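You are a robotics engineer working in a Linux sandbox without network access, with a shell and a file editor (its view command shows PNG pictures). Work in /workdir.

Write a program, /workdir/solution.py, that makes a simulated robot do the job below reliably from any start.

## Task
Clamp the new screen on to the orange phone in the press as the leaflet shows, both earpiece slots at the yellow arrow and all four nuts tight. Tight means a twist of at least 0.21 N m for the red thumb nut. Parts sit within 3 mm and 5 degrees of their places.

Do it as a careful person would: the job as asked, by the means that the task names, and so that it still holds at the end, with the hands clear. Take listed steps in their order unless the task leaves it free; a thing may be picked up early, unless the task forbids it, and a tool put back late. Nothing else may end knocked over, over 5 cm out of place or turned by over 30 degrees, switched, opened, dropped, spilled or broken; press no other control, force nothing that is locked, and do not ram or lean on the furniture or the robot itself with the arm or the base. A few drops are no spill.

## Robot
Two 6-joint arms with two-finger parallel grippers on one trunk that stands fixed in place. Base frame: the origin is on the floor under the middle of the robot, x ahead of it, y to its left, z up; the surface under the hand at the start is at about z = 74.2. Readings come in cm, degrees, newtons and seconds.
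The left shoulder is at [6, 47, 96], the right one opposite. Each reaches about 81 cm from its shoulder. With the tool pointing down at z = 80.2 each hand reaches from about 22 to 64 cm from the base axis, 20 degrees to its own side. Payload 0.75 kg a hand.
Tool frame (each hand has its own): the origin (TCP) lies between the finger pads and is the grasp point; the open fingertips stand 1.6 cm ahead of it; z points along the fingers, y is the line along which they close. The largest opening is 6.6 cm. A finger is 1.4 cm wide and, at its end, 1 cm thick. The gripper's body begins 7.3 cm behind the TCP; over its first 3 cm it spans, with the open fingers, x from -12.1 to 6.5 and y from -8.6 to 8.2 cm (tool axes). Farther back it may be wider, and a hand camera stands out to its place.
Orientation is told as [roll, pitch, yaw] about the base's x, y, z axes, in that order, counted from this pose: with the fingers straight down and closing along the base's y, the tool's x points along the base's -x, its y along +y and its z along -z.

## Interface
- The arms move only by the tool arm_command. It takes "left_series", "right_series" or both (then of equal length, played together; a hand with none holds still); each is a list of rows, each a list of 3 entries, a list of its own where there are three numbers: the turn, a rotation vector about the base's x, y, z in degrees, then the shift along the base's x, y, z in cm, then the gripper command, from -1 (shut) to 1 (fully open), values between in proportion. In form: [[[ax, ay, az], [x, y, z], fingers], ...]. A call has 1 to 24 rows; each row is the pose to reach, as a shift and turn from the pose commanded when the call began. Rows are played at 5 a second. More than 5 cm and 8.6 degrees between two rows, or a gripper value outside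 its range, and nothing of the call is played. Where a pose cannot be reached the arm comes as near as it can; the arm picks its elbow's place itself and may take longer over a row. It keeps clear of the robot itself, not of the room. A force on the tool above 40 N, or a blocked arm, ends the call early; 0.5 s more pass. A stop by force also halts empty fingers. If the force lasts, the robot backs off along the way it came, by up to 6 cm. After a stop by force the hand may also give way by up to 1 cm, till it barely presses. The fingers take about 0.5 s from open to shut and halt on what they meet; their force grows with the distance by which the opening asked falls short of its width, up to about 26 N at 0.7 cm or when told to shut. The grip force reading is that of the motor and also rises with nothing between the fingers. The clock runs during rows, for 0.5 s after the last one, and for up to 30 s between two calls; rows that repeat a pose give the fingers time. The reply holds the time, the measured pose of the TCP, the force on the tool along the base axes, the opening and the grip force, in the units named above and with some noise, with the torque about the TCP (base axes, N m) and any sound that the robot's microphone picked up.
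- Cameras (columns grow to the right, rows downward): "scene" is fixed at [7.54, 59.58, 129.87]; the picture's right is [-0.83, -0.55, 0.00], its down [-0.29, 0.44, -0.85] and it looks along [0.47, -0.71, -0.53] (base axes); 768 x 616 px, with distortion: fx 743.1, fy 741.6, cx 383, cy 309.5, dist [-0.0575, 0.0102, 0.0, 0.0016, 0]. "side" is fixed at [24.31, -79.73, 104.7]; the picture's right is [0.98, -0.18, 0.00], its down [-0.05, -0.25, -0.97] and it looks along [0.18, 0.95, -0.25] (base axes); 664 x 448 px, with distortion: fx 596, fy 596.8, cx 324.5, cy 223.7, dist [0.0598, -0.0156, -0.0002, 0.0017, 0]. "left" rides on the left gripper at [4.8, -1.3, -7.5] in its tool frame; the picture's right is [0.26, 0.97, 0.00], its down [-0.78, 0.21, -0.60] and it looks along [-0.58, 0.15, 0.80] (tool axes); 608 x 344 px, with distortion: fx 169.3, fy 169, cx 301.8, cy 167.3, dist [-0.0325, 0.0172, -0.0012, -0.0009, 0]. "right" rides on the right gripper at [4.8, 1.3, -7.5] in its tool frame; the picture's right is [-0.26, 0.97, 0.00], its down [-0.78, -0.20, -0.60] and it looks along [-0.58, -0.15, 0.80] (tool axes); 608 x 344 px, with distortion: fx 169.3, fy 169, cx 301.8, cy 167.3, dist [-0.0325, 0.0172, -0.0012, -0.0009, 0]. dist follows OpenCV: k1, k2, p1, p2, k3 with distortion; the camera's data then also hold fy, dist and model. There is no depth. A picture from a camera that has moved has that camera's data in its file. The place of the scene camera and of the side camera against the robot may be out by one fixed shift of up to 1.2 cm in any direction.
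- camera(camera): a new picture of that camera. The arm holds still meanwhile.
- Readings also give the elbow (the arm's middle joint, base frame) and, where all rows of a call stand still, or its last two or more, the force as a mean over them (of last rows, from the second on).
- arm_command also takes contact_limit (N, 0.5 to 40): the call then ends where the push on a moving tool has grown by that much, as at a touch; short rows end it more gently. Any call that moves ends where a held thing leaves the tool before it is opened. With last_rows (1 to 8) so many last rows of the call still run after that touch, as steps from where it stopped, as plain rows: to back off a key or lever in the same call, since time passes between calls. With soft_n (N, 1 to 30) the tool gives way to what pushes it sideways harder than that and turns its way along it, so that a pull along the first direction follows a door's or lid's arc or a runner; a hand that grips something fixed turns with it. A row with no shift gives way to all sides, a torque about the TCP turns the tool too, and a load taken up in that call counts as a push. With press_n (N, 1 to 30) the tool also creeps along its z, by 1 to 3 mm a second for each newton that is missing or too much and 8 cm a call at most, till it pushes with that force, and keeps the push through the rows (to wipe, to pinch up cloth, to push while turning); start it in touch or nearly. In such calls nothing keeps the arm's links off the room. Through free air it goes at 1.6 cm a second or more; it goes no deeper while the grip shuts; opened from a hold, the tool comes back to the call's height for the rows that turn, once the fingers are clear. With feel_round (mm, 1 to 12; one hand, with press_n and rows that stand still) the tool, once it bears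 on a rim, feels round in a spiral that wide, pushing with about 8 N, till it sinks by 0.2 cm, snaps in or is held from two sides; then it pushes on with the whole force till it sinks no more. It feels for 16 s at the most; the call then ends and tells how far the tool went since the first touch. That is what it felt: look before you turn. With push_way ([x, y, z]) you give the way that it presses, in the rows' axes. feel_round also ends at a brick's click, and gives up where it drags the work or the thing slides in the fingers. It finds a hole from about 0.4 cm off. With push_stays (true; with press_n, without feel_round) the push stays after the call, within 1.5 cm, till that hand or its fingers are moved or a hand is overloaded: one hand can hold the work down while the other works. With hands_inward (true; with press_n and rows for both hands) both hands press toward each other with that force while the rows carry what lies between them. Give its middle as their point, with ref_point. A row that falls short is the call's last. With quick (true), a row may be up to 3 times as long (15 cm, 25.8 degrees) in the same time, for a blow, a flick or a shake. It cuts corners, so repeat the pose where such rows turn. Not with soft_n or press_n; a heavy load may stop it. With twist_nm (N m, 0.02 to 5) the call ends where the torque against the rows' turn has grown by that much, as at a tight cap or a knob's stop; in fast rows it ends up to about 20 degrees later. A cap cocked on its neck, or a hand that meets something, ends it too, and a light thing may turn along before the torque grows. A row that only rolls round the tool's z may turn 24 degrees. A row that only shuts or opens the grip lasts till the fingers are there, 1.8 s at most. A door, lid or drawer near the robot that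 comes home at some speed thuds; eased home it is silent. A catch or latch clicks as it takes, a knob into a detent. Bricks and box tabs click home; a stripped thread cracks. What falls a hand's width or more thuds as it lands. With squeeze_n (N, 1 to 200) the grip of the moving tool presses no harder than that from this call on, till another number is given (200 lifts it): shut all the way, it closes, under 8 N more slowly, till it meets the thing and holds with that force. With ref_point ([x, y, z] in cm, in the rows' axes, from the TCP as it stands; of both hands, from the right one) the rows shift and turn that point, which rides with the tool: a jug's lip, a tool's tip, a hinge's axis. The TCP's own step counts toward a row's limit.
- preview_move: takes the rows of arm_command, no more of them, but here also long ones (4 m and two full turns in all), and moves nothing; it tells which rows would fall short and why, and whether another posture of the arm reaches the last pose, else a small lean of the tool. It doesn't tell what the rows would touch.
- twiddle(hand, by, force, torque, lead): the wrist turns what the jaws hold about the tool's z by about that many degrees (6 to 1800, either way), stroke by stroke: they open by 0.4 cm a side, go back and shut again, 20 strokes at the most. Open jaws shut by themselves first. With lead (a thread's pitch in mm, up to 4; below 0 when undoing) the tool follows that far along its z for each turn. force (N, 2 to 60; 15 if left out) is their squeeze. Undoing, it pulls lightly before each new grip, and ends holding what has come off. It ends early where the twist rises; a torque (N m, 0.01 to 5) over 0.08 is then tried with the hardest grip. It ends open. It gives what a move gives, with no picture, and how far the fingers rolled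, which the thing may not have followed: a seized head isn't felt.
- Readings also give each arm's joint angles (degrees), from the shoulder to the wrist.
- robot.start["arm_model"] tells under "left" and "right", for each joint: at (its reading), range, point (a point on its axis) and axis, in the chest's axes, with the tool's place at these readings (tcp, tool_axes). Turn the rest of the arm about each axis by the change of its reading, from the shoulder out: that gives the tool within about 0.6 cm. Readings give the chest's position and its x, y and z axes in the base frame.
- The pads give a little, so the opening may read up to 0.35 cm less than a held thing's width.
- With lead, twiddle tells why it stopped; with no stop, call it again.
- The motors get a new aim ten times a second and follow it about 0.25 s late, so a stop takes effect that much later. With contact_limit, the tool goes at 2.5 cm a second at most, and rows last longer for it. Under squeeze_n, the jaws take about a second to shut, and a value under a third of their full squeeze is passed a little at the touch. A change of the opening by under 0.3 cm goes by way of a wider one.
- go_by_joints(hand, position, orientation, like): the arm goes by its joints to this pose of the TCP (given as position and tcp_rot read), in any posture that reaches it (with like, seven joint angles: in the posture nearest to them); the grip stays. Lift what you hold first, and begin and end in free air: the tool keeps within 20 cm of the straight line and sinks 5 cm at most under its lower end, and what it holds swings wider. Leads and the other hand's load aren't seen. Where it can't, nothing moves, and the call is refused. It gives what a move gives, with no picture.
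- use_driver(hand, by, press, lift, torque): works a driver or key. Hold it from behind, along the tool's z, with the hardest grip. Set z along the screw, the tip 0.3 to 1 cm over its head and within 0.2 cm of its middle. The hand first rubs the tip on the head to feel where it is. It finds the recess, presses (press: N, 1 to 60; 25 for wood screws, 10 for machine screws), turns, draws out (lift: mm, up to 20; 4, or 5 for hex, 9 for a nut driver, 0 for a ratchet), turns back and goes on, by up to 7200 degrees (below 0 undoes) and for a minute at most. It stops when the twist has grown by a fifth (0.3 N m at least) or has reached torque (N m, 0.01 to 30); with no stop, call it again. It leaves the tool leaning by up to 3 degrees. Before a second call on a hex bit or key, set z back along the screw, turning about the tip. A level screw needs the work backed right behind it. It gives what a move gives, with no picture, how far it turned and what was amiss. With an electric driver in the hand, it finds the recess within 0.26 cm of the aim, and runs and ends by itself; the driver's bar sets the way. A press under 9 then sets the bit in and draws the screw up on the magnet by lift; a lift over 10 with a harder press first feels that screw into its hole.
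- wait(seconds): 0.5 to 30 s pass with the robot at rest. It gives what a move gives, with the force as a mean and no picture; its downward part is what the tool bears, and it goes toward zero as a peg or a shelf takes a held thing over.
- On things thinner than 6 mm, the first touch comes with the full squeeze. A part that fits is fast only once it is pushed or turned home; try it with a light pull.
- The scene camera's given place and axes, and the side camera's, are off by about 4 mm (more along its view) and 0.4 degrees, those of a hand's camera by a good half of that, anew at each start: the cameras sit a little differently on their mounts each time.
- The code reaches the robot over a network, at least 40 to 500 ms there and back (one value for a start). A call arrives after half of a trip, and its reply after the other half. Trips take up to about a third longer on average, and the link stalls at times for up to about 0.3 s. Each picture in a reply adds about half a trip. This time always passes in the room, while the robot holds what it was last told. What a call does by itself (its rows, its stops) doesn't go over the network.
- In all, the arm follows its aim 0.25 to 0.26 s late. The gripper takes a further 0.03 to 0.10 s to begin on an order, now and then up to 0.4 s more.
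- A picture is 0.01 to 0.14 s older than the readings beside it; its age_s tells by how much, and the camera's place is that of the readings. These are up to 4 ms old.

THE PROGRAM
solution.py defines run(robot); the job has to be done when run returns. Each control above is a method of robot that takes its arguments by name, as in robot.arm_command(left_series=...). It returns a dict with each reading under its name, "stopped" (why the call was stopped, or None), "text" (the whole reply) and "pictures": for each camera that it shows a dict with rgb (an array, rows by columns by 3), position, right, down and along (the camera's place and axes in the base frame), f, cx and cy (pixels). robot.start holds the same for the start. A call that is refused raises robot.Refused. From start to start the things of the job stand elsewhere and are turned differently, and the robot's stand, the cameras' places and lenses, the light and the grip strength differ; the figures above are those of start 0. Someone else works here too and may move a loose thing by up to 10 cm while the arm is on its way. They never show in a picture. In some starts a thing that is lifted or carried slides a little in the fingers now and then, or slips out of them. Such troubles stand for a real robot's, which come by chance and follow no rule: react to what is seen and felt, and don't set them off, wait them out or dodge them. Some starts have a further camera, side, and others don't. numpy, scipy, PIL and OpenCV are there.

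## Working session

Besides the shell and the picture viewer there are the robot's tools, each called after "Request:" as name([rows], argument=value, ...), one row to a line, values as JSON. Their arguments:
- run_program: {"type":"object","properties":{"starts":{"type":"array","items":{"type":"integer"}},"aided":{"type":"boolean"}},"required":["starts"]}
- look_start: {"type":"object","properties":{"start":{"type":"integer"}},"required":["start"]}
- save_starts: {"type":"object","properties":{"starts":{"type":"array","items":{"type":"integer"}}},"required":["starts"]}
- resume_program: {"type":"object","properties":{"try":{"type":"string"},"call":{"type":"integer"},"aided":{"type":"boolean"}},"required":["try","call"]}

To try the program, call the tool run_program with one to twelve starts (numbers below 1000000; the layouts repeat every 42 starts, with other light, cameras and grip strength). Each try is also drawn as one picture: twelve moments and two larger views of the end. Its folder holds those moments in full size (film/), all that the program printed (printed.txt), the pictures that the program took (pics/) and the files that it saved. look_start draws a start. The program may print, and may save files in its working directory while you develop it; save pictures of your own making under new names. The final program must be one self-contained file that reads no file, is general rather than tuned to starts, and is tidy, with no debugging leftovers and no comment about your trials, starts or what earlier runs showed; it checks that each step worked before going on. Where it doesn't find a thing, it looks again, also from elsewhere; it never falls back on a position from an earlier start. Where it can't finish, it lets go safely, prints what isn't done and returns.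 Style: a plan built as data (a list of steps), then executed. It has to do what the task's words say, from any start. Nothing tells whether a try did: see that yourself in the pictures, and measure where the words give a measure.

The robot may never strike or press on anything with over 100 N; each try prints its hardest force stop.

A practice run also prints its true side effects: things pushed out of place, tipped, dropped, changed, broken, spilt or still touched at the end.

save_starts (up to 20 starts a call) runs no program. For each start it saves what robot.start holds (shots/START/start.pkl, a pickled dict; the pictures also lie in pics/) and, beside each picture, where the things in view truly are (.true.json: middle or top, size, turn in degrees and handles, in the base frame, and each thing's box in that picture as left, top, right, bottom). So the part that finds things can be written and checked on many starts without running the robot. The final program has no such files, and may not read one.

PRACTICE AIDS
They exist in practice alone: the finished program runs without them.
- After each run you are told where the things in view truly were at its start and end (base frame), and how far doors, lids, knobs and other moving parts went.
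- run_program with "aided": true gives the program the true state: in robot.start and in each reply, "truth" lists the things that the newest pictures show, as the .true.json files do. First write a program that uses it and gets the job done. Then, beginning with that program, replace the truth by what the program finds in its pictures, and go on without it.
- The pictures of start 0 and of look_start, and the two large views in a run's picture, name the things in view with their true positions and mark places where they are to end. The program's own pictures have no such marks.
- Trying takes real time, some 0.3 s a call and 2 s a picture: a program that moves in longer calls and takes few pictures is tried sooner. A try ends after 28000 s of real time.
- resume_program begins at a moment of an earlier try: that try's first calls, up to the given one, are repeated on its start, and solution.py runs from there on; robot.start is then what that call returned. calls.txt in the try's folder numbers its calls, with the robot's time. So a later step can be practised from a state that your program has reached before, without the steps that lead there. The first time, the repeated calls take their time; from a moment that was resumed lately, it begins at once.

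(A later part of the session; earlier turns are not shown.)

```bash
cd /workdir && cat src/10_geo.py src/20_parts.py
```

```text
from dataclasses import dataclass, replace
from itertools import chain, groupby, product
from typing import Callable

import cv2
import numpy as np
from scipy.optimize import least_squares
from scipy.spatial import ConvexHull
from scipy.spatial.transform import Rotation

# Lengths are in cm, angles in degrees, forces in N.  A pose is a 4x4 matrix.

# ---------------------------------------------------------------- geometry

UP = np.array([0.0, 0.0, 1.0])
DOWN_TOOL = np.diag([-1.0, 1.0, -1.0])


def turn(vector):
    return cv2.Rodrigues(np.radians(np.asarray(vector, float)))[0]


def turn_vector(matrix):
    return Rotation.from_matrix(matrix).as_rotvec(degrees=True)


def pose(rot=None, at=(0, 0, 0)):
    m = np.eye(4)
    if rot is not None:
        m[:3, :3] = rot
    m[:3, 3] = at
    return m


def flat(x, y, z, yaw):
    return pose(turn([0, 0, yaw]), (x, y, z))


def inv(m):
    return pose(m[:3, :3].T, -m[:3, :3].T @ m[:3, 3])


def carry(m, points):
    return np.asarray(points, float) @ m[:3, :3].T + m[:3, 3]


def nudged(m, step):
    """The pose shifted by step[:3] and turned about its own origin by step[3:] (outer axes)."""
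    return pose(turn(step[3:]) @ m[:3, :3], m[:3, 3] + step[:3])


def gap(a, b):
    """The step that nudges pose a to pose b."""
    return np.r_[b[:3, 3] - a[:3, 3], turn_vector(b[:3, :3] @ a[:3, :3].T)]


def lever(point, pivot):
    """Maps a nudge about the pivot to the nudge of something that lies at the point."""
    m = np.eye(6)
    m[:3, 3:] = np.radians(np.cross(np.eye(3), point - pivot).T)
    return m


def raised(m, height):
    return pose(m[:3, :3], m[:3, 3] + height * UP)


def spun(m, angle):
    return m @ flat(0, 0, 0, angle)


def yaw_of(m):
    return np.degrees(np.arctan2(m[1, 0], m[0, 0]))


def tilt_of(m):
    return np.degrees(np.arccos(min(1.0, abs(m[2, 2]))))


def wrap(angle, period=360.0):
    return (angle + period / 2) % period - period / 2


def unit(v):
    v = np.asarray(v, float)
    return v / np.maximum(np.linalg.norm(v, axis=-1, keepdims=True), 1e-9)


def squared_up(matrix):
    u, _, vt = np.linalg.svd(matrix)
    return u @ vt


def box(x0, x1, y0, y1, radius=0.0):
    """Counter-clockwise outline of a rectangle, with round corners if a radius is given."""
    corners = [(x1, y1, 0), (x0, y1, 90), (x0, y0, 180), (x1, y0, 270)]
    if not radius:
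        return np.array([c[:2] for c in corners], float)
    points = []
    for x, y, start in corners:
        middle = np.radians(start + 45)
        centre = np.array([x, y]) - radius * np.sign([np.cos(middle), np.sin(middle)])
        angles = np.radians(start + np.array([0, 30, 60, 90]))
        points += list(centre + radius * np.c_[np.cos(angles), np.sin(angles)])
    return np.array(points)


def ring(x, y, radius, count=16):
    angles = np.arange(count) * 2 * np.pi / count
    return np.c_[x + radius * np.cos(angles), y + radius * np.sin(angles)]


def prism(outline, bottom, top):
    return np.vstack([np.c_[outline, np.full(len(outline), z)] for z in (bottom, top)])


def skin(outline, bottom, top):
    """Points about a centimetre apart over the sides and the top of an upright prism."""
    rim = np.vstack([np.linspace(a, b, int(np.linalg.norm(b - a)) + 1, endpoint=False)
                     for a, b in zip(outline, np.roll(outline, -1, 0))])
    middle = rim.mean(0)
    layers = [(rim, z) for z in np.linspace(bottom, top, int(top - bottom) + 2)]
    layers += [(middle + share * (rim[::2] - middle), top) for share in (0.3, 0.65) if len(rim) > 12]
    return np.vstack([np.c_[points, np.full(len(points), z)] for points, z in layers])


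class Solid:
    """A convex body."""

    def __init__(self, corners):
        self.corners = np.asarray(corners, float)
        self.planes = np.unique(ConvexHull(self.corners).equations.round(5), axis=0)

    def hides(self, eye, points):
        """Which points lie behind the body, seen from the eye (all in the body's frame)."""
        start = self.planes[:, :3] @ eye + self.planes[:, 3]
        rate = (points - eye) @ self.planes[:, :3].T
        at = -start / np.where(np.abs(rate) < 1e-9, 1e-9, rate)
        enter = np.where(rate < 0, at, 0).max(1)
        leave = np.where(rate >= 0, at, 0.995).min(1)
        return enter < np.minimum(leave, 0.995)

    def clearance(self, points):
        return (points @ self.planes[:, :3].T + self.planes[:, 3]).max(1)

    def top(self, place, points):
        """The height of the body's top over or under each point, with the body at a place; 0 beside it."""
        normals = self.planes[:, :3] @ place[:3, :3].T
        rise = np.where(np.abs(normals[:, 2]) < 1e-6, 1e-6, normals[:, 2])
        heights = (normals @ place[:3, 3] - self.planes[:, 3] - points[..., :2] @ normals[:, :2].T) / rise
        top = heights[..., rise > 0].min(-1)
        return np.where(top > heights[..., rise < 0].max(-1), top, 0.0)


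def hidden(eye, points, bodies):
    """Which points lie behind one of some bodies (solid, pose), seen from the eye."""
    behind = np.zeros(len(points), bool)
    for solid, place in bodies:
        back = inv(place)
        behind |= solid.hides(carry(back, eye), carry(back, points))
    return behind

# ------------------------------------------------------------------- parts
# Each part has its origin in the middle of its underside and its x along its length,
# toward the earpiece slot (on the press: toward the arrow).

TABLE = 74.2
BRIGHT = np.array([1, 1, 1]) / 3
REDDER = np.array([1.0, 0, 0])
WARMER = np.array([0.6, 0, -0.6])
RUDDIER = np.array([0.7, -0.35, -0.35])
YELLOWER = np.array([0, 0.8, -0.8])


class Outline:
    """A closed line in a level plane, across which a mix of the colours falls outward.

    With a bottom it is the silhouette of an upright prism."""

    def __init__(self, corners, top, mix, bottom=None, spacing=0.3, weight=1.0):
        points, normals = [], []
        for a, b in zip(corners, np.roll(corners, -1, 0)):
            length = np.linalg.norm(b - a)
            along = (b - a) / length
            trim = 0.12 if length > 0.7 else 0.0
            count = max(1, round((length - 2 * trim) / spacing))
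            for s in trim + (np.arange(count) + 0.5) / count * (length - 2 * trim):
                points.append([*(a + s * along), top])
                normals.append([along[1], -along[0], 0])
        self.points, self.normals = np.array(points), np.array(normals)
        self.corners, self.mix, self.bottom, self.weight = corners, mix, bottom, weight

    def seen_from(self, eye):
        points, normals, ways = self.points, self.normals, np.cross(UP, self.normals)
        if self.bottom is not None:
            top = points[0, 2]
            facing = ((eye - points) * normals).sum(1) > 0
            upper, lower = facing != (eye[2] > top), facing != (eye[2] < self.bottom)
            points = np.vstack([points[upper], points[lower] + (self.bottom - top) * UP])
            normals = np.vstack([normals[upper] + UP, normals[lower] - UP])
            ways = np.vstack([ways[upper], ways[lower]])
            rungs = int((top - self.bottom) / 0.3) - 1
            if rungs > 2 and facing.any():
                rays = self.corners - eye[:2]
                ahead = rays.mean(0)
                angles = np.arctan2(rays @ [-ahead[1], ahead[0]], rays @ ahead)
                for k, sign in ((angles.argmax(), 1), (angles.argmin(), -1)):
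                    heights = np.linspace(self.bottom + 0.2, top - 0.2, rungs)
                    points = np.vstack([points, np.c_[np.tile(self.corners[k], (rungs, 1)), heights]])
                    normals = np.vstack([normals, np.tile(sign * unit([-rays[k, 1], rays[k, 0], 0]), (rungs, 1))])
                    ways = np.vstack([ways, np.tile(UP, (rungs, 1))])
        return points, normals, np.tile(self.mix, (len(points), 1)), np.full(len(points), self.weight), ways


class Post:
    """The two flanks of an upright cylinder."""

    def __init__(self, x, y, radius, bottom, top, mix, count=6):
        self.points = np.c_[np.tile([x, y], (count, 1)), np.linspace(bottom, top, count)]
        self.radius, self.mix = radius, mix

    def seen_from(self, eye):
        side = unit(np.cross(UP, eye - self.points))
        normals = np.vstack([side, -side])
        count = len(normals)
        return (np.tile(self.points, (2, 1)) + self.radius * normals, normals,
                np.tile(self.mix, (count, 1)), np.ones(count), np.tile(UP, (count, 1)))


class Strokes:
    """Straight stretches of a dark body's silhouette."""

    def __init__(self, stretches, inside):
        points, ways = [], []
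        for a, b in np.array(stretches, float):
            count = round(np.linalg.norm(b - a) / 0.25)
            points += [a + (b - a) * (k + 1) / (count + 1) for k in range(count)]
            ways += [unit(b - a)] * count
        self.points, self.ways, self.inside = np.array(points), np.array(ways), np.array(inside)

    def seen_from(self, eye):
        normals = unit(np.cross(self.ways, eye - self.points))
        normals *= np.sign(((self.points - self.inside) * normals).sum(1))[:, None]
        count = len(normals)
        return self.points, normals, np.tile(-BRIGHT, (count, 1)), np.ones(count), self.ways


class Frozen:
    """Edges that have been worked out for one place of the eye."""

    def __init__(self, place, points, normals, mixes, weights, ways):
        self.columns = carry(place, points), normals @ place[:3, :3].T, mixes, weights, ways @ place[:3, :3].T

    def seen_from(self, eye):
        return self.columns


class Part:
    """The edges that a part shows, and its bulk as upright prisms (outline, bottom, top)."""

    def __init__(self, outlines, bulk=(), period=360.0, opaque=None, screens=()):
        self.outlines = outlines
        self.period = period    # the least turn after which it looks the same; 0 if it is round
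        self.screens = screens  # bodies that hide its own outlines
        self.solids = [Solid(prism(*block)) for block in bulk]
        self.opaque = self.solids if opaque is None else opaque
        self.cloud = np.vstack([np.zeros((1, 3))] + [skin(*block) for block in bulk])
        self.radius = np.linalg.norm(self.cloud[:, :2], axis=1).max()

    def edges(self, eye):
        """Points, outward normals, colour mixes, weights and directions of the edges that the eye sees."""
        columns = [np.concatenate(c) for c in zip(*(o.seen_from(eye) for o in self.outlines))]
        seen = np.ones(len(columns[0]), bool)
        for solid in self.screens:
            seen &= ~solid.hides(eye, columns[0])
        return [c[seen] for c in columns]


DECK = 1.5
STUD_TOP = 4.7
STUDS = np.array([(5.05, 4.45), (-5.05, -4.45), (-5.05, 4.45), (5.05, -4.45)])
STUD_BULK = [(ring(x, y, 0.38, 8), DECK, STUD_TOP) for x, y in STUDS]
BRACKET_BULK = [(box(*sorted((sx * x0, sx * 6.75)), *sorted((sy * y0, sy * 3.45))), DECK, 2.25)
                for sx in (1, -1) for sy in (1, -1) for x0, y0 in ((5.15, 2.95), (6.25, 1.85))]
PRESS_BULK = [(box(-8.6, 8.6, -6, 6), 0, DECK)] + STUD_BULK
PRESS = Part([Outline(box(-8.6, 8.6, -5.98, 5.98), DECK, REDDER),
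              Outline(np.array([(8.535, 0), (7.09, 1.66), (7.09, -1.66)]), DECK, WARMER, spacing=0.15),
              Outline(box(-6.07, 6.07, -2.735, 2.735), DECK + 0.14, -BRIGHT)]
             + [Post(x, y, 0.387, DECK + 0.3, DECK + 1.3, -BRIGHT) for x, y in STUDS],
             PRESS_BULK, screens=[Solid(prism(*block)) for block in STUD_BULK + BRACKET_BULK])
PHONE = Part([Outline(box(-6.2, 6.2, -2.91, 2.91, 0.6), 0.8, WARMER, bottom=0.5),
              Outline(box(2.075, 4.677, 0.0, 1.975), 0.59, REDDER),
              Outline(box(-4.353, 1.315, -2.08, 2.08), 0.56, -BRIGHT),
              Outline(box(-4.63, 1.95, -1.517, -1.035), 0.53, WARMER)],
             [(box(-6.2, 6.2, -2.9, 2.9), 0, 0.8)])
SCREEN = Part([Outline(box(-6.2, 6.2, -2.9, 2.9, 0.6), 0.5, REDDER, bottom=0.31),
               Outline(box(-5.097, 5.097, -2.597, 2.597), 0.5, -BRIGHT)],
              [(box(-6.2, 6.2, -2.9, 2.9), 0, 0.5)], period=180.0)
HANDLE_BULK = (box(-2.5, 2.5, -0.85, 0.85), 1.2, 3.6)
HANDLE_EDGE = Outline(box(-2.56, 2.56, -0.871, 0.871, 0.27), 3.6, -BRIGHT, bottom=1.42, spacing=0.2)
HANDLE = Part([HANDLE_EDGE], [HANDLE_BULK], period=180.0)  # all of the clear plate that shows well over the press
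PLATE = Part([Outline(box(-7, 7, -5.6, 5.6, 0.5), 1.2, 1.5 * WARMER, bottom=0.47, weight=0.6), HANDLE_EDGE],
             [(box(-7, 7, -5.6, 5.6), 0, 1.2), HANDLE_BULK], period=180.0,
             opaque=HANDLE.solids, screens=[Solid(prism(box(-2.3, 2.3, -0.7, 0.7), 1.6, 3.4))])
NUT = Part([Outline(ring(0, 0, 1.385, 32), 1.7, RUDDIER, bottom=0.48),
            Outline(ring(0, 0, 0.8, 20), 0.48, YELLOWER, bottom=0.0, weight=0.7)]
           + [Outline(ring(0, 0, 0.422, 12), z, -REDDER, weight=0.7) for z in (0.0, 1.7)],
           [(ring(0, 0, 1.4, 12), 0, 1.7)], period=0.0,
           screens=[Solid(prism(ring(0, 0, 1.34), 0.49, 1.69)), Solid(prism(ring(0, 0, 0.77), 0.01, 0.5))])
UPSIDE_DOWN = pose(turn([180, 0, 0]), (0, 0, 1.7))  # a nut that has tumbled, in a level frame under it
ON_SIDE = pose(turn([90, 0, 0]), (0, 1.1, 1.35))
NUT_ON_SIDE = Part([], [(box(-1.4, 1.4, -0.6, 1.1), 0, 2.8)])
REST = Part([], [(box(-5, 5, -2.5, 2.5), 0, 1.2)])
```

```bash
cd /workdir && cat src/40_arm.py src/50_world.py
```

```text
# -------------------------------------------------------------------- arms

SLACK = np.array([0.2, 0.88, 0.28, 0.25, 0.28, 0.3])  # half the dead band of each joint
SAG = np.array([0.0, -1.3, -0.35, 0.0, 0.0, 0.0])     # command less reading in the middle of it
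STRAIGHTEST = 25.0                                    # with the elbow read below this, the arm is unruly
FOLD = np.array([0, -0.5, 1, 0, -0.5, 0])             # bends the elbow and draws the hand straight in


class Linkage:
    """Kinematics of one arm: waist, shoulder, elbow and a three-joint wrist."""

    def __init__(self, model, chest):
        live = [i for i, (low, high) in enumerate(model['range']) if high > low]
        self.live = live
        self.limits = np.array(model['range'])[live]
        self.points = np.array(model['point'])[live] + chest
        self.axes = unit(np.array(model['axis'])[live])
        self.home = pose(squared_up(np.array(model['tool_axes']).T), model['tcp'] + chest)
        frames = self.frames(-np.array(model['at'])[live])
        self.points = np.array([carry(f, p) for f, p in zip(frames, self.points)])
        self.axes = np.array([f[:3, :3] @ a for f, a in zip(frames, self.axes)])
        self.home = frames[-1] @ self.home
        self.shoulder, elbow, wrist = self.points[[1, 2, 4]]
        self.ahead = unit(np.cross(self.axes[1], UP))
        self.upper, self.fore = np.linalg.norm(elbow - self.shoulder), np.linalg.norm(wrist - elbow)
        self.rest = [np.arctan2(v[2], v @ self.ahead) for v in (elbow - self.shoulder, wrist - elbow)]
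        self.length = np.linalg.norm(self.home[:3, 3] - wrist)
        self.roll = np.eye(6)[5] * np.sign(self.axes[5] @ self.home[:3, 2])  # a turn about the tool's z

    def frames(self, q):
        m, frames = np.eye(4), []
        for axis, point, angle in zip(self.axes, self.points, q):
            rot = turn(axis * angle)
            m = m @ pose(rot, point - rot @ point)
            frames.append(m)
        return frames

    def forward(self, q):
        return self.frames(q)[-1] @ self.home

    def jacobian(self, q):
        """Nudge of the tool (cm, degrees) for each degree of each joint."""
        frames = self.frames(q)
        tip = carry(frames[-1], self.home[:3, 3])
        axes = np.array([f[:3, :3] @ a for f, a in zip(frames, self.axes)])
        points = np.array([carry(f, p) for f, p in zip(frames, self.points)])
        return np.vstack([np.radians(np.cross(axes, tip - points)).T, axes.T])

    def inverse(self, tools):
        """Joint angles (elbow up) for a stack of tool poses, and the reach to spare (cm)."""
        wrist = tools[:, :3, 3] - self.length * tools[:, :3, 2] - self.shoulder
        out, height = np.hypot(wrist[:, 0], wrist[:, 1]), wrist[:, 2]
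        heading = np.arctan2(wrist[:, 1], wrist[:, 0])
        span = np.clip(np.hypot(out, height), 10, self.upper + self.fore - 1e-3)
        slant = np.arctan2(height, out)
        upper = slant + np.arccos((span ** 2 + self.upper ** 2 - self.fore ** 2) / (2 * span * self.upper))
        fore = slant - np.arccos((span ** 2 + self.fore ** 2 - self.upper ** 2) / (2 * span * self.fore))
        waist = heading - np.arctan2(self.ahead[1], self.ahead[0])
        pitch = self.rest[1] - fore
        arm = Rotation.from_rotvec(waist[:, None] * UP) * Rotation.from_rotvec(pitch[:, None] * self.axes[1])
        frame = squared_up(np.c_[self.axes[3], self.axes[4], np.cross(self.axes[3], self.axes[4])])
        m = frame.T @ arm.inv().as_matrix() @ tools[:, :3, :3] @ self.home[:3, :3].T @ frame
        q = np.degrees(np.c_[waist * self.axes[0, 2], self.rest[0] - upper, pitch - self.rest[0] + upper,
                             np.arctan2(m[:, 1, 0], -m[:, 2, 0]), np.arccos(np.clip(m[:, 0, 0], -1, 1)),
                             np.arctan2(m[:, 0, 1], m[:, 0, 2]) * np.sign(self.axes[5] @ self.axes[3])])
        return q, self.reach(height) - out

    def reach(self, height):
        """How far out the wrist can be held at this height above the shoulder."""
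        lowest = self.rest[0] - np.radians(self.limits[1, 1])
        drop = np.minimum(self.upper * np.sin(lowest) - height, self.fore)
        at_stop = self.upper * np.cos(lowest) + np.sqrt(self.fore ** 2 - np.maximum(drop, 0) ** 2)
        return np.minimum(at_stop, np.sqrt(np.maximum((self.upper + self.fore - 0.35) ** 2 - height ** 2, 0)))

    def joints(self, tool):
        """Joint angles for one tool pose, made exact for the model's slightly skew axes."""
        q = self.inverse(tool[None])[0][0]
        for _ in range(2):
            slope = self.jacobian(q)
            q = q + np.clip(np.linalg.solve(slope.T @ slope + 1e-4 * np.eye(6),
                                            slope.T @ gap(self.forward(q), tool)), -2, 2)
        return q


HAND_BODY = [Solid(prism(box(*x, *y), *z)) for x, y, z in (
    ((2.5, 6.5), (-3.5, 3.5), (-11, -7.3)), ((-3, 3), (-8.6, 8.6), (-10.3, -7.3)),
    ((-12.3, -3), (-3, 3), (-14, -8.8)), ((-4, 4), (-4.5, 4.5), (-22, -10)))]
HAND_CORNERS = np.vstack([solid.corners for solid in HAND_BODY])
FINGER_BODY = Solid([(x, y, 1.6) for x in (0.7, -0.7) for y in (0, 1.0)]
                    + [(x, y, -3) for x in (2.25, -1.7) for y in (0, 1.9)])
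WIDEST = 6.6
SHUT = 0.0


class Arm:
    """Moves one arm through joint readings, making up for the sag and the dead bands of its joints."""

    def __init__(self, robot, hand, world):
        self.robot, self.hand, self.world = robot, hand, world
        self.link = Linkage(robot.start['arm_model'][hand], np.array(robot.start['chest position']))
        self.joints, self.tool, self.camera = hand + ' joints', hand + ' tool', hand
        self.opening, self.squeeze = WIDEST, None
        self.holds, self.hold = None, None  # the thing in hand, and how it was taken
        self.read(robot.start)
        self.aim = self.q + SAG
        self.last_look = self.link.forward(self.q)
        world.arms[self.joints] = self
        world.put(self.joints, None, np.zeros(6), JOINT_ERRORS)
        world.put(self.tool, self.joints, np.eye(4), WOBBLE)
        world.put(self.camera, self.tool, MOUNT[hand], MOUNT_ERRORS)

    def read(self, reply):
        turned = Rotation.from_euler('xyz', reply[self.hand + '_tcp_rot'], degrees=True).as_matrix()
        self.q = self.link.joints(pose(turned @ DOWN_TOOL, reply[self.hand + '_position']))
        self.width = reply[self.hand + '_width']
        self.push, self.twist = reply[self.hand + '_contact_force'][2], reply[self.hand + '_moment'][2]
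        self.stopped = reply.get('stopped')

    def place(self, q=None):
        """The true pose of the tool at these joint readings."""
        values = self.world.values
        return self.link.forward((self.q if q is None else q) + values[self.joints]) @ values[self.tool]

    def solve(self, tool):
        """The joint readings at which the tool truly has this pose."""
        values = self.world.values
        q = self.link.joints(tool @ inv(values[self.tool])) - values[self.joints]
        return q + FOLD * max(0.0, STRAIGHTEST - q[2])

    def strain(self, tools):
        """How near each pose is to the arm's limits; infinite beyond them."""
        q, spare = self.link.inverse(tools.reshape(-1, 4, 4))
        q = q - self.world.values[self.joints]
        limits = self.link.limits
        margins = np.c_[(limits[1, 1] - 0.4 - q[:, 1]) / 2.5, (q[:, 2] - STRAIGHTEST - 2) / 8,
                        (q[:, 4] - 12) / 8, (limits[4, 1] - 5 - q[:, 4]) / 5,
                        (110 - np.abs(q[:, 3])) / 15, (limits[5, 1] - 5 - np.abs(q[:, 5])) / 4]
        strain = np.exp(-np.maximum(margins, 0)) @ (2, 4, 1, 1, 1, 1)
        return np.where((margins > 0).all(1) & (spare > -0.5), strain, np.inf).reshape(tools.shape[:-2])

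    def play(self, aims, hold=1, **options):
        """Command these joint aims, a row each, with further rows where a step is too long."""
        steps, last = [], self.aim
        for aim in aims:
            step = gap(self.link.forward(last), self.link.forward(aim))
            widest_turn = 8 if (aim - last)[:5].any() else 22
            turning = max(np.linalg.norm(step[3:]), abs(aim[5] - last[5]) * (abs(aim[5] - last[5]) > 90))
            count = int(max(np.linalg.norm(step[:3]) / 4.5, turning / widest_turn)) + 1
            steps += list(np.linspace(last, aim, count + 1)[1:])
            last = aim
        steps += [last] * hold
        if self.squeeze:
            options['squeeze_n'] = self.squeeze
        for part in np.array_split(steps, -(-len(steps) // 24)):
            start = self.link.forward(self.aim)
            rows = [gap(start, self.link.forward(aim)).round(4).tolist() for aim in part]
            rows = [[row[3:], row[:3], 2 * self.opening / WIDEST - 1] for row in rows]
            self.read(self.robot.arm_command(**{self.hand + '_series': rows}, **options))
            self.aim = self.q.copy() if self.stopped else part[-1]
            if self.stopped:
                break

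    def follow(self, path, free=True, **options):
        """Pass through these joint readings.  In free air the aim is then squared with the readings."""
        slack = np.clip(self.aim - SAG - self.q, -SLACK, SLACK)
        aims, mark, run = [], self.q, np.zeros(6)
        for q in path:
            step = np.where(np.abs(q - mark) > 0.1, q - mark, 0)
            slack = np.where(step != 0, np.sign(step) * SLACK, slack)
            mark, run = mark + step, np.where(step * run < 0, 0, run) + step
            aims.append(q + SAG + slack)
        self.play(aims, **options)
        if free and not self.stopped:
            reckoned = np.clip(self.aim - SAG - self.q, -SLACK, SLACK)
            self.aim = self.q + SAG + np.where(np.abs(run) > 0.7, slack, reckoned)

    def square(self, free):
        """In free air, take what the aim lies beyond the dead bands for an error of the model."""
        if free and not self.stopped:
            self.aim = self.q + SAG + np.clip(self.aim - SAG - self.q, -SLACK, SLACK)

    def line(self, goal, pace=1.0, **options):
        """Move the tool straight to a pose, by so many cm a row."""
        start = self.place()
        step = gap(start, goal)
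        count = int(max(np.linalg.norm(step[:3]), np.linalg.norm(step[3:]) / 3) / pace) + 1
        self.follow([self.solve(nudged(start, step * (k + 1) / count)) for k in range(count)], **options)

    def settle(self, goal):
        """Reach a near pose exactly: every joint takes a short run-up, as in coming down to it."""
        q = self.solve(goal)
        down = self.solve(raised(goal, -0.5)) - q
        way = np.where(np.abs(down) > 0.05, np.sign(down), 1.0)
        back, end = q + SAG - way * (0.6 + SLACK), q + SAG + way * SLACK
        self.play([back, back] + list(np.linspace(back, end, 4)), hold=2)
        if not self.stopped:
            self.aim = self.q + SAG + way * SLACK

    def jiggle(self):
        """Rock the wrist a little, so that a thing that is pressed on the rim of its place drops in."""
        self.play([self.aim + np.sin(a / 4) * np.r_[0, 0, 0, np.sin(a), np.cos(a), 0.7 * np.sin(1.5 * a)]
                   for a in np.linspace(0, 4 * np.pi, 21)[1:]])

    def grip(self, opening, squeeze=None):
        """Set the fingers' opening; shut, they hold with the given squeeze."""
        self.opening, self.squeeze = opening, squeeze or self.squeeze
        self.play([self.q + SAG if self.stopped else self.aim], hold=3 if opening == SHUT else 0)

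    def roll(self, angle, pace, **options):
        """Turn the tool about its z with the last joint alone, by so many degrees a row."""
        count = int(abs(angle) / pace) + 1
        self.play([self.aim + angle * (k + 1) / count * self.link.roll for k in range(count)], **options)

# ------------------------------------------------------------------- world

JOINT_ERRORS = (1.0, 1.5, 2.0, 4.0, 2.5, 2.5)          # true joint angles less their readings
WOBBLE = np.array([0.2, 0.2, 0.2, 0.45, 0.45, 0.45])  # what these leave unexplained at the tool
MOUNT_ERRORS = (0.18, 0.15, 0.22, 0.25, 0.25, 0.25)
STAND_ERRORS = (0.8, 0.8, 0.8, 0.45, 0.45, 0.45)
LYING = (2.0, 2.0, 0.03, 0.15, 0.15, 15.0)            # a thing just found that lies on the table,
PERCHED = (2.0, 2.0, 0.6, 0.15, 0.15, 15.0)           # one that may lie on a stand,
ASKEW = (2.0, 2.0, 0.7, 7.0, 7.0, 15.0)               # and one that may lie on anything
MODEL_ERRORS = np.diag(np.square([0.015, 0.015, 0.025, 0.15, 0.15, 0.08]))


class World:
    """Where everything is believed to be: a tree of poses with one covariance (a Kalman filter).

    An arm's root holds the errors of its joint readings; its tool and camera hang on it, and so does
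    what it holds."""

    def __init__(self):
        self.values, self.parents, self.slots, self.arms = {}, {}, {}, {}
        self.cov = np.zeros((0, 0))

    def put(self, name, parent, value, spread):
        """Set a pose within its parent anew, forgetting what was known of it."""
        if name not in self.slots:
            self.slots[name] = slice(len(self.cov), len(self.cov) + 6)
            self.cov = np.pad(self.cov, (0, 6))
        self.values[name], self.parents[name] = value, parent
        self.cov[self.slots[name]] = self.cov[:, self.slots[name]] = 0
        self.loosen(name, spread)

    def loosen(self, name, spread):
        self.cov[self.slots[name], self.slots[name]] += np.diag(np.square(spread))

    def fade(self, name, share, spread):
        """Keep only a share of what is known of a small offset."""
        slot = self.slots[name]
        self.values[name] = nudged(np.eye(4), share * gap(np.eye(4), self.values[name]))
        self.cov[slot] *= share
        self.cov[:, slot] *= share
        self.loosen(name, spread * np.sqrt(1 - share ** 2))

    def locate(self, name):
        """A pose in the base frame, and how it is nudged by each unknown."""
        slope = np.zeros((6, len(self.cov)))
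        if name is None:
            return np.eye(4), slope
        if name in self.arms:
            arm = self.arms[name]
            q = arm.q + self.values[name]
            slope[:, self.slots[name]] = arm.link.jacobian(q)
            return arm.link.forward(q), slope
        base, slope = self.locate(self.parents[name])
        place = base @ self.values[name]
        slope = lever(place[:3, 3], base[:3, 3]) @ slope
        slope[:, self.slots[name]] += np.kron(np.eye(2), base[:3, :3])
        return place, slope

    def place(self, name, frame=None):
        return inv(self.locate(frame)[0]) @ self.locate(name)[0]

    def relative(self, name, frame):
        """As locate, but with the nudges that the frame doesn't share."""
        (place, slope), (base, base_slope) = self.locate(name), self.locate(frame)
        return place, slope - lever(place[:3, 3], base[:3, 3]) @ base_slope

    def rehang(self, name, parent):
        """From now on the thing moves with this parent."""
        place, slope = self.relative(name, parent)
        base = self.place(parent)
        change = np.eye(len(self.cov))
        change[self.slots[name]] = np.kron(np.eye(2), base[:3, :3].T) @ slope
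        self.cov = change @ self.cov @ change.T
        self.values[name], self.parents[name] = inv(base) @ place, parent

    def expect(self, name, view):
        """Where a view should show a thing: the pose, its nudges and their covariance."""
        view.pose = self.place(view.camera)
        place, slope = self.relative(name, view.camera)
        return place, slope, slope @ self.cov @ slope.T + MODEL_ERRORS

    def absorb(self, name, view, fit):
        """Take in a fit made under the prior that expect gave."""
        place, slope, spread = self.expect(name, view)
        cross, miss = self.cov @ slope.T, gap(place, fit.place)
        step = cross @ np.linalg.solve(spread, miss)
        for other, slot in self.slots.items():
            if other in self.arms:
                self.values[other] = self.values[other] + step[slot]
            else:
                self.values[other] = nudged(self.values[other], step[slot])
        gain = np.linalg.solve(np.eye(6) + fit.information @ spread, fit.information)
        self.cov -= cross @ gain @ cross.T
        self.cov = (self.cov + self.cov.T) / 2
        for arm in self.arms:  # long steps aren't quite straight
            self.loosen(arm, np.full(6, 0.01 * step[self.slots[arm]] @ step[self.slots[arm]]))
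        view.pose = self.place(view.camera)
```

```bash
cd /workdir && cat src/30_vision.py src/60_eyes.py
```

```text
# ------------------------------------------------------------------ vision

MOUNT = {hand: pose(squared_up(np.array([[-0.2555 * s, -0.7755, -0.5775],
                                         [0.967, -0.205 * s, -0.153 * s],
                                         [0.0, -0.5975, 0.802]])), at)
         for hand, s, at in (('right', 1, (4.77, 1.26, -7.49)), ('left', -1, (4.76, -1.29, -7.59)))}
FINGER_TIP = Solid([(x, y, 1.8) for x in (0.9, -0.5) for y in (-0.12, 0.45)]
                   + [(x, y, -3) for x in (2.25, -1.7) for y in (-0.12, 1.9)])
FINGER_ROOT = Solid([(x, y, z) for y in (-0.12, 2.5)
                     for x, z in ((2.25, -3), (-1.7, -3), (2.95, -4.2), (2.95, -5.2), (2.2, -6.5), (-1.9, -6.5))])
CARRIAGE = Solid(prism(box(-1.9, 2.3, -0.12, 6.0), -7.6, -6.4))


def finger_solids(opening):
    """The fingers' bodies with their places in the tool's frame."""
    places = [pose(np.diag([1.0, s, 1.0]), (0, s * opening / 2, 0)) for s in (1, -1)]
    return [(solid, place) for place in places for solid in (FINGER_TIP, FINGER_ROOT, CARRIAGE)]


def finger_edges(opening):
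    """The silhouettes of the fingers' ends, as a part in the tool's frame."""
    line = np.array([(-0.94, 0.195, -1), (-0.055, -0.03, 1.6), (0.893, -0.01, 1.6), (0.862, 0.25, 1.6),
                     (1.4, 1.317, -1), (0.8, 0.25, 0.3)]) + (0, opening / 2, 0) + (-0.035, 0, -0.04)
    return Part([Strokes([c[0:2], c[1:3], c[3:5]], c[5]) for c in (line, line * (1, -1, 1))])


class View:
    """A picture, the best guess of its camera's pose, and the bodies that block its sight."""

    def __init__(self, picture, camera=None):
        self.camera = camera
        self.rgb = picture['rgb'].astype(np.float32)
        self.focal = np.array([picture['f'], picture.get('fy', picture['f'])])
        self.centre = np.array([picture['cx'], picture['cy']])
        self.dist = picture.get('dist', np.zeros(5))
        axes = squared_up(np.c_[picture['right'], picture['down'], picture['along']])
        self.told = pose(axes, picture['position'])
        self.pose = self.told
        self.blocks = []  # (solid, its pose in the camera's frame)

    def pixels(self, points):
        local = carry(inv(self.pose), points)
        depth = np.maximum(local[..., 2], 0.05)
        x, y = np.clip(local[..., 0] / depth, -3, 3), np.clip(local[..., 1] / depth, -3, 3)
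        k1, k2, p1, p2, k3 = self.dist
        r = x * x + y * y
        scale = 1 + r * (k1 + r * (k2 + r * k3))
        bent = np.stack([x * scale + 2 * p1 * x * y + p2 * (r + 2 * x * x),
                         y * scale + p1 * (r + 2 * y * y) + 2 * p2 * x * y], -1)
        return bent * self.focal + self.centre

    def sees(self, points, also=()):
        """Which points are in the picture and hidden by nothing; also: more (solid, world pose)."""
        at = self.pixels(points)
        local = carry(inv(self.pose), points)
        seen = (local[:, 2] > 1) & (at > 3).all(1) & (at < np.array(self.rgb.shape[1::-1]) - 4).all(1)
        seen[seen] = ~hidden(np.zeros(3), local[seen], self.blocks) & ~hidden(self.pose[:3, 3], points[seen], also)
        return seen

    def colours(self, at, smooth=cv2.INTER_LINEAR):
        at = at.astype(np.float32)
        return cv2.remap(self.rgb, at[..., 0], at[..., 1], smooth, borderMode=cv2.BORDER_REPLICATE)


def scan(view, part, centre, reach, lie, yaws, cell=0.25, keep=3):
    """The likeliest poses of a part within reach of a point: it lies as given, turned by one of the yaws."""
    span = int(np.ceil(reach / cell))
    margin = int(np.ceil(np.linalg.norm(carry(lie, part.cloud)[:, :2], axis=1).max() / cell)) + 3
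    steps = np.arange(-span - margin, span + margin + 1) * cell
    grid = np.stack([*np.meshgrid(steps, steps), np.zeros((len(steps),) * 2)], -1) + centre
    slopes, maps = {}, {}

    def edge_map(level, mix, sector):
        if level not in slopes:
            points = grid + level * 0.2 * UP
            image = cv2.GaussianBlur(view.colours(view.pixels(points)), (0, 0), 0.6)
            coarse = points[::2, ::2]
            seen = view.sees(coarse.reshape(-1, 3)).reshape(coarse.shape[:2]).astype(np.uint8)
            seen = cv2.erode(cv2.resize(seen, image.shape[:2], interpolation=cv2.INTER_NEAREST), np.ones((3, 3)))
            slopes[level] = (*np.gradient(image, axis=(1, 0)), seen > 0)
        if (level, mix, sector) not in maps:
            across, along, seen = slopes[level]
            gx, gy = across @ np.float32(mix), along @ np.float32(mix)
            c, s = np.cos(sector * np.pi / 12), np.sin(sector * np.pi / 12)
            fall = -(gx * c + gy * s) - np.abs(gy * c - gx * s)
            score = cv2.dilate(np.clip(fall / 9, 0, 1).astype(np.float32), np.ones((2, 2)))
            score = np.where(seen, cv2.blur(score, (2, 2), anchor=(0, 0)), np.float32(0.3))
            maps[level, mix, sector] = score
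        return maps[level, mix, sector]

    size = 2 * span + 1
    scores = np.zeros((len(yaws), size, size), np.float32)
    for total, yaw in zip(scores, yaws):
        place, eye = flat(0, 0, 0, yaw) @ lie, view.pose[:3, 3] - centre
        points, normals, mixes, weights, ways = part.edges(carry(inv(place), eye))
        every = 2 if len(points) > 150 else 1
        points = carry(place, points[::every])
        across = np.cross(ways[::every] @ place[:3, :3].T, points - eye)
        across *= np.sign((across @ place[:3, :3] * normals[::every]).sum(1))[:, None]
        sectors = np.round(np.arctan2(across[:, 1], across[:, 0]) * 12 / np.pi).astype(int) % 24
        cells = np.round(points[:, :2] / cell).astype(int) + margin
        weights = weights[::every] / weights[::every].sum()
        for (i, j), z, mix, sector, weight in zip(cells, points[:, 2], mixes[::every], sectors, weights):
            total += np.float32(weight) * edge_map(round(z / 0.2), tuple(mix), sector)[j:j + size, i:i + size]
    found = []
    for _ in range(keep):
        k, j, i = np.unravel_index(scores.argmax(), scores.shape)
        found.append(flat(centre[0] + (i - span) * cell, centre[1] + (j - span) * cell, centre[2], yaws[k]) @ lie)
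        alike = np.abs(wrap(np.asarray(yaws) - yaws[k], part.period or 360)) < 25
        scores[alike, max(0, j - 4):j + 5, max(0, i - 4):i + 5] = 0
    return found


class Fit:
    """A part's pose in a view, how well its edges bear it out, and what they tell (information)."""

    def __init__(self, place, match, count, total, information):
        self.place, self.information = place, information
        self.match = match                     # the share of the edges in view that were found
        self.count, self.total = count, total  # edges found, and all that the part has

    def worth(self):
        return self.match * self.count


def edge_offsets(view, at, along, across, mixes, reach):
    """How far across its line each edge is found (pixels), and how strong it is there."""
    steps = np.arange(-reach - 1.5, reach + 1.6, 0.5)
    line = at[:, None] + across[:, None] * steps[:, None]
    profile = sum((view.colours(line + shift * along[:, None], cv2.INTER_CUBIC) * mixes[:, None]).sum(2)
                  for shift in (-1, 0, 1)) / 3
    fall, steps = profile[:, :-4] - profile[:, 4:], steps[2:-2]
    rows = np.arange(len(at))
    peak = (fall[:, 1:-1] >= fall[:, :-2]) & (fall[:, 1:-1] >= fall[:, 2:])
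    merit = np.minimum(fall, 25 + 0.15 * fall) * np.exp(-0.5 * (steps / (1.2 * reach)) ** 2)
    best = np.argmax(np.where(peak, merit[:, 1:-1], -1e3), 1) + 1
    before, top, after = fall[rows, best - 1], fall[rows, best], fall[rows, best + 1]
    fine = np.clip(0.5 * (before - after) / np.minimum(before - 2 * top + after, -1e-6), -1, 1)
    return steps[best] + 0.5 * fine, np.where(peak[rows, best - 1], top, 0)


def fit_edges(view, part, start, expected, spread, reaches=(6, 4, 2.5, 2, 1.5), also=()):
    """Fit a part's pose to the edges, under a prior of the given mean and covariance."""
    place, firmness = start, np.linalg.inv(spread)
    for reach in reaches:
        edges = part.edges(carry(inv(place), view.pose[:3, 3]))
        seen = view.sees(carry(place, edges[0]), also)
        if seen.sum() < 8:
            return Fit(place, 0.0, 0, len(seen), np.zeros((6, 6)))
        points, normals, mixes, weights, ways = (column[seen] for column in edges)
        at = view.pixels(carry(place, points))
        along = unit(view.pixels(carry(place, points + 0.02 * ways)) - at)
        across = np.c_[along[:, 1], -along[:, 0]]
        across *= np.sign(((view.pixels(carry(place, points + 0.02 * normals)) - at) * across).sum(1))[:, None]
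        offsets, strength = edge_offsets(view, at, along, across, mixes, reach)
        goal = at + across * offsets[:, None]
        trust = weights * np.clip((strength - 4) / 12, 0, 1)

        def misses(m):
            return ((view.pixels(carry(m, points)) - goal) * across).sum(1)

        base = misses(place)
        slope = np.stack([(misses(nudged(place, 0.01 * e)) - base) / 0.01 for e in np.eye(6)], 1)
        off, step = gap(expected, place), np.zeros(6)
        for scale in np.geomspace(reach, max(0.35, reach / 5), 6):
            weight = trust / (1 + ((base + slope @ step) / scale) ** 2) ** 2 / max(0.7, scale) ** 2
            information = slope.T @ (slope * weight[:, None])
            step = -np.linalg.solve(information + firmness, slope.T @ (weight * base) + firmness @ off)
        place = nudged(place, step)
    good = (np.abs(misses(place)) < 0.8) & (strength > 6)
    return Fit(place, weights[good].sum() / weights.sum(), int(good.sum()), len(seen), information)

# ------------------------------------------------------------------ seeing

NUTS = ['nut 1', 'nut 2', 'nut 3', 'nut 4']
PARTS = {'press': PRESS, 'phone': PHONE, 'screen': SCREEN, 'plate': PLATE, 'rest': REST, **dict.fromkeys(NUTS, NUT)}
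REST_HEIGHT = 1.2
GOOD_MATCH = 0.66


def slot_cue(slot, bezel):
    return max(0.0, 0.94 - slot[0] / bezel[0]) if bezel[0] > 90 else 0.0


def arrow_cue(arrow, deck):
    return max(0.0, (arrow[0] - arrow[2] - deck[0] + deck[2]) / max(arrow[0], 60) - 0.1)


# What marks the leading end of a thing: a stretch across it, a plain stretch beside it, and the test.
MARKS = {'screen': ([np.linspace((5.71, a, 0.5), (5.71, b, 0.5), 7) for a, b in ((-0.6, 0.6), (-2.0, -1.3))], slot_cue),
         'press': ([np.linspace((7.6, a, DECK), (7.6, b, DECK), 7) for a, b in ((-0.5, 0.5), (-3.2, -2.2))], arrow_cue)}

# Points of a part, and the test that most of them must pass: by its edges alone, the phone may pass for the screen.
TINTS = {SCREEN: (Outline(box(-5.95, 5.95, -2.75, 2.75), 0.5, BRIGHT).points, lambda r, g, b: r < 1.6 * b + 10),
         NUT: (np.c_[ring(0, 0, 0.95), np.full(16, 1.2)], lambda r, g, b: r > 1.4 * g)}


def tinted(view, part, place, others):
    """Whether a part has its proper colour, as far as it shows."""
    if part not in TINTS:
        return True
    points, test = carry(place, TINTS[part][0]), TINTS[part][1]
    passed = test(*view.colours(view.pixels(points[None]))[0].T)[view.sees(points, others)]
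    return passed.sum() >= 0.8 * len(passed)


class Eyes:
    """Takes pictures, finds the things in them and keeps the world up to date."""

    def __init__(self, robot, world, arms):
        self.robot, self.world, self.arms = robot, world, arms
        self.known = set()
        self.finds, self.disproved = {}, []    # which camera found a thing where, and finds that didn't hold
        self.lead = dict.fromkeys(MARKS, 0.0)  # evidence that the mark is at the end that x points to
        self.fixed = [name for name in robot.start['pictures'] if name not in arms]
        for name in self.fixed:
            world.put(name, None, View(robot.start['pictures'][name]).told, STAND_ERRORS)

    def look(self, camera):
        view = View(self.robot.camera(camera=camera)['pictures'][camera], camera)
        if camera in self.arms:
            arm, reading = self.arms[camera], view.told @ inv(MOUNT[camera])
            arm.q = arm.link.joints(reading)
            way = gap(arm.last_look, reading) / np.repeat([9.0, 35.0], 3)
            self.world.fade(arm.tool, 0.997 * np.exp(-way @ way), WOBBLE)
            arm.last_look = reading
            back = inv(self.world.values[camera])
            view.blocks = [(solid, back @ place) for solid, place in finger_solids(arm.width)]
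        view.pose = self.world.place(camera)
        return view

    def sight_fingers(self, view):
        """Learn how the camera sits on its hand from where it shows the fingers."""
        arm, blocks = self.arms[view.camera], view.blocks
        place, _, spread = self.world.expect(arm.tool, view)
        view.blocks = []
        fit = fit_edges(view, finger_edges(arm.width), place, place, spread, (8, 6, 4, 3, 2, 1.5))
        view.blocks = blocks
        if fit.match > GOOD_MATCH:
            self.world.absorb(arm.tool, view, fit)

    def in_the_way(self, name):
        """The bodies that may hide a thing."""
        return [(solid, self.world.place(other)) for other in self.known - {name, 'rest'}
                for solid in PARTS[other].opaque]

    def shows(self, view, name):
        """The share of a thing's edges that should be in plain view."""
        place = self.world.place(name)
        points = PARTS[name].edges(carry(inv(place), view.pose[:3, 3]))[0]
        return view.sees(carry(place, points), self.in_the_way(name)).mean()

    def looks_of(self, name):
        """The part by whose edges a thing is followed."""
        over_press = 'press' in self.world.values and np.linalg.norm(self.world.place(name, 'press')[:2, 3]) < 9
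        return HANDLE if name == 'plate' and over_press else PARTS[name]

    def regain_press(self, view, spread):
        """Find the press together with what lies in it, after a shift that may have been large."""
        world, outlines, eye = self.world, [], view.pose[:3, 3]
        load = {name for name in self.known if world.parents[name] == 'press'}
        for name in sorted(load - {'phone', 'screen'} if 'plate' in load else load) + ['press']:
            place = world.place(name)
            edges = self.looks_of(name).edges(carry(inv(place), eye))
            seen = ~hidden(eye, carry(place, edges[0]), self.in_the_way(name))
            outlines.append(Frozen(world.place(name, 'press'), *(column[seen] for column in edges)))
        before = world.cov.copy()
        world.loosen('press', spread)
        if self.follow(view, 'press', Part(outlines, PRESS_BULK), (), GOOD_MATCH, 60):
            self.known.add('press')
            return True
        world.cov = before
        return False

    def track(self, view, name):
        """Find a thing about where it is believed to be, and take in what that tells."""
        part = self.looks_of(name)
        return self.follow(view, name, part, self.in_the_way(name), 0.5 if part in (PRESS, PLATE) else GOOD_MATCH)

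    def follow(self, view, name, part, others, match, count=12):
        place, _, spread = self.world.expect(name, view)
        errors = np.sqrt(np.diag(spread))
        turning = errors[5] if part.period else 0.0
        doubt = errors[:3].max() + np.radians(turning) * part.radius
        blur = doubt * view.focal[0] / np.linalg.norm(place[:3, 3] - view.pose[:3, 3])
        reaches = (6, 4, 2.5, 2, 1.5) if blur > 1 else (3, 2, 1.5)
        fit = fit_edges(view, part, place, place, spread, reaches, others)
        if blur > 2.5 and fit.match < 0.9:
            yaws = 3.0 * np.arange(-int(turning), int(turning) + 1)
            for start in scan(view, part, place[:3, 3], 3 * errors[:2].max() + 0.5, pose(place[:3, :3]), yaws):
                fit = max(fit, fit_edges(view, part, start, place, spread, also=others), key=Fit.worth)
        miss = gap(place, fit.place)
        found = fit.match >= match and fit.count >= count and miss @ np.linalg.solve(spread, miss) < 60
        if not (found and tinted(view, part, fit.place, others)):
            return False
        self.world.absorb(name, view, fit)
        if name in MARKS:
            self.lead[name] += self.mark_strength(view, name, 0) - self.mark_strength(view, name, 180)
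        return True

    def search(self, view, name, areas):
        """Seek a thing, turned any way, in areas given as (middle, reach, how far from level it may lie)."""
        part = PARTS[name]
        others = self.in_the_way(name)
        taken = [self.world.place(other)[:3, 3] for other in self.known - {name, 'rest'} if PARTS[other] is part]
        taken += [at for camera, at in self.disproved if camera == view.camera]
        lies = [(np.eye(4), np.arange(0, part.period or 1, 4.0))]
        if part is NUT and name in self.world.values:
            lies += [(UPSIDE_DOWN, [0.0]), (ON_SIDE, np.arange(0, 360, 15.0))]
        finds = []
        for (centre, reach, spread), (lie, yaws) in product(areas, lies):
            for start in scan(view, part, np.array(centre), reach, lie, yaws, 0.25 if part is NUT else 0.35, keep=8):
                if in_work_area(start) and all(np.linalg.norm(start[:3, 3] - at) > 2.2 for at in taken):
                    self.world.put('guess', None, start, spread)
                    fit = fit_edges(view, part, start, start, self.world.expect('guess', view)[2], also=others)
                    plain = fit.match > (0.65 if part is PLATE else 0.75) and fit.count > 0.4 * fit.total
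                    if plain and tinted(view, part, fit.place, others):
                        place = nudged(start, gap(start, fit.place) * (np.array(spread) > 0.65))
                        finds.append((fit.worth() * (0.85 if spread is ASKEW else 1), place, spread))
        if not finds:
            return
        self.known.discard(name)
        self.world.put(name, None, *max(finds, key=lambda find: find[0])[1:])
        if name in MARKS:
            self.lead[name] = 0.0
        if self.track(view, name):
            self.known.add(name)
            self.finds[name] = view.camera, self.world.place(name)[:3, 3]

    def mark_strength(self, view, name, angle):
        """How plainly a thing's mark shows at one of its ends."""
        stretches, cue = MARKS[name]
        points = carry(spun(self.world.place(name), angle), stretches)
        if not view.sees(points.reshape(-1, 3), self.in_the_way(name)).all():
            return 0.0
        return cue(*np.median(view.colours(view.pixels(points)), axis=1))

    def turn_round(self, name, angle):
        """Count a thing's turn from another direction in which it looks alike."""
        self.world.values[name] = spun(self.world.values[name], angle)
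        if name in MARKS and angle:
            self.lead[name] *= -1


def in_work_area(place):
    x, y = place[:2, 3]
    return 28 < x < 68 and abs(y) < 48
```

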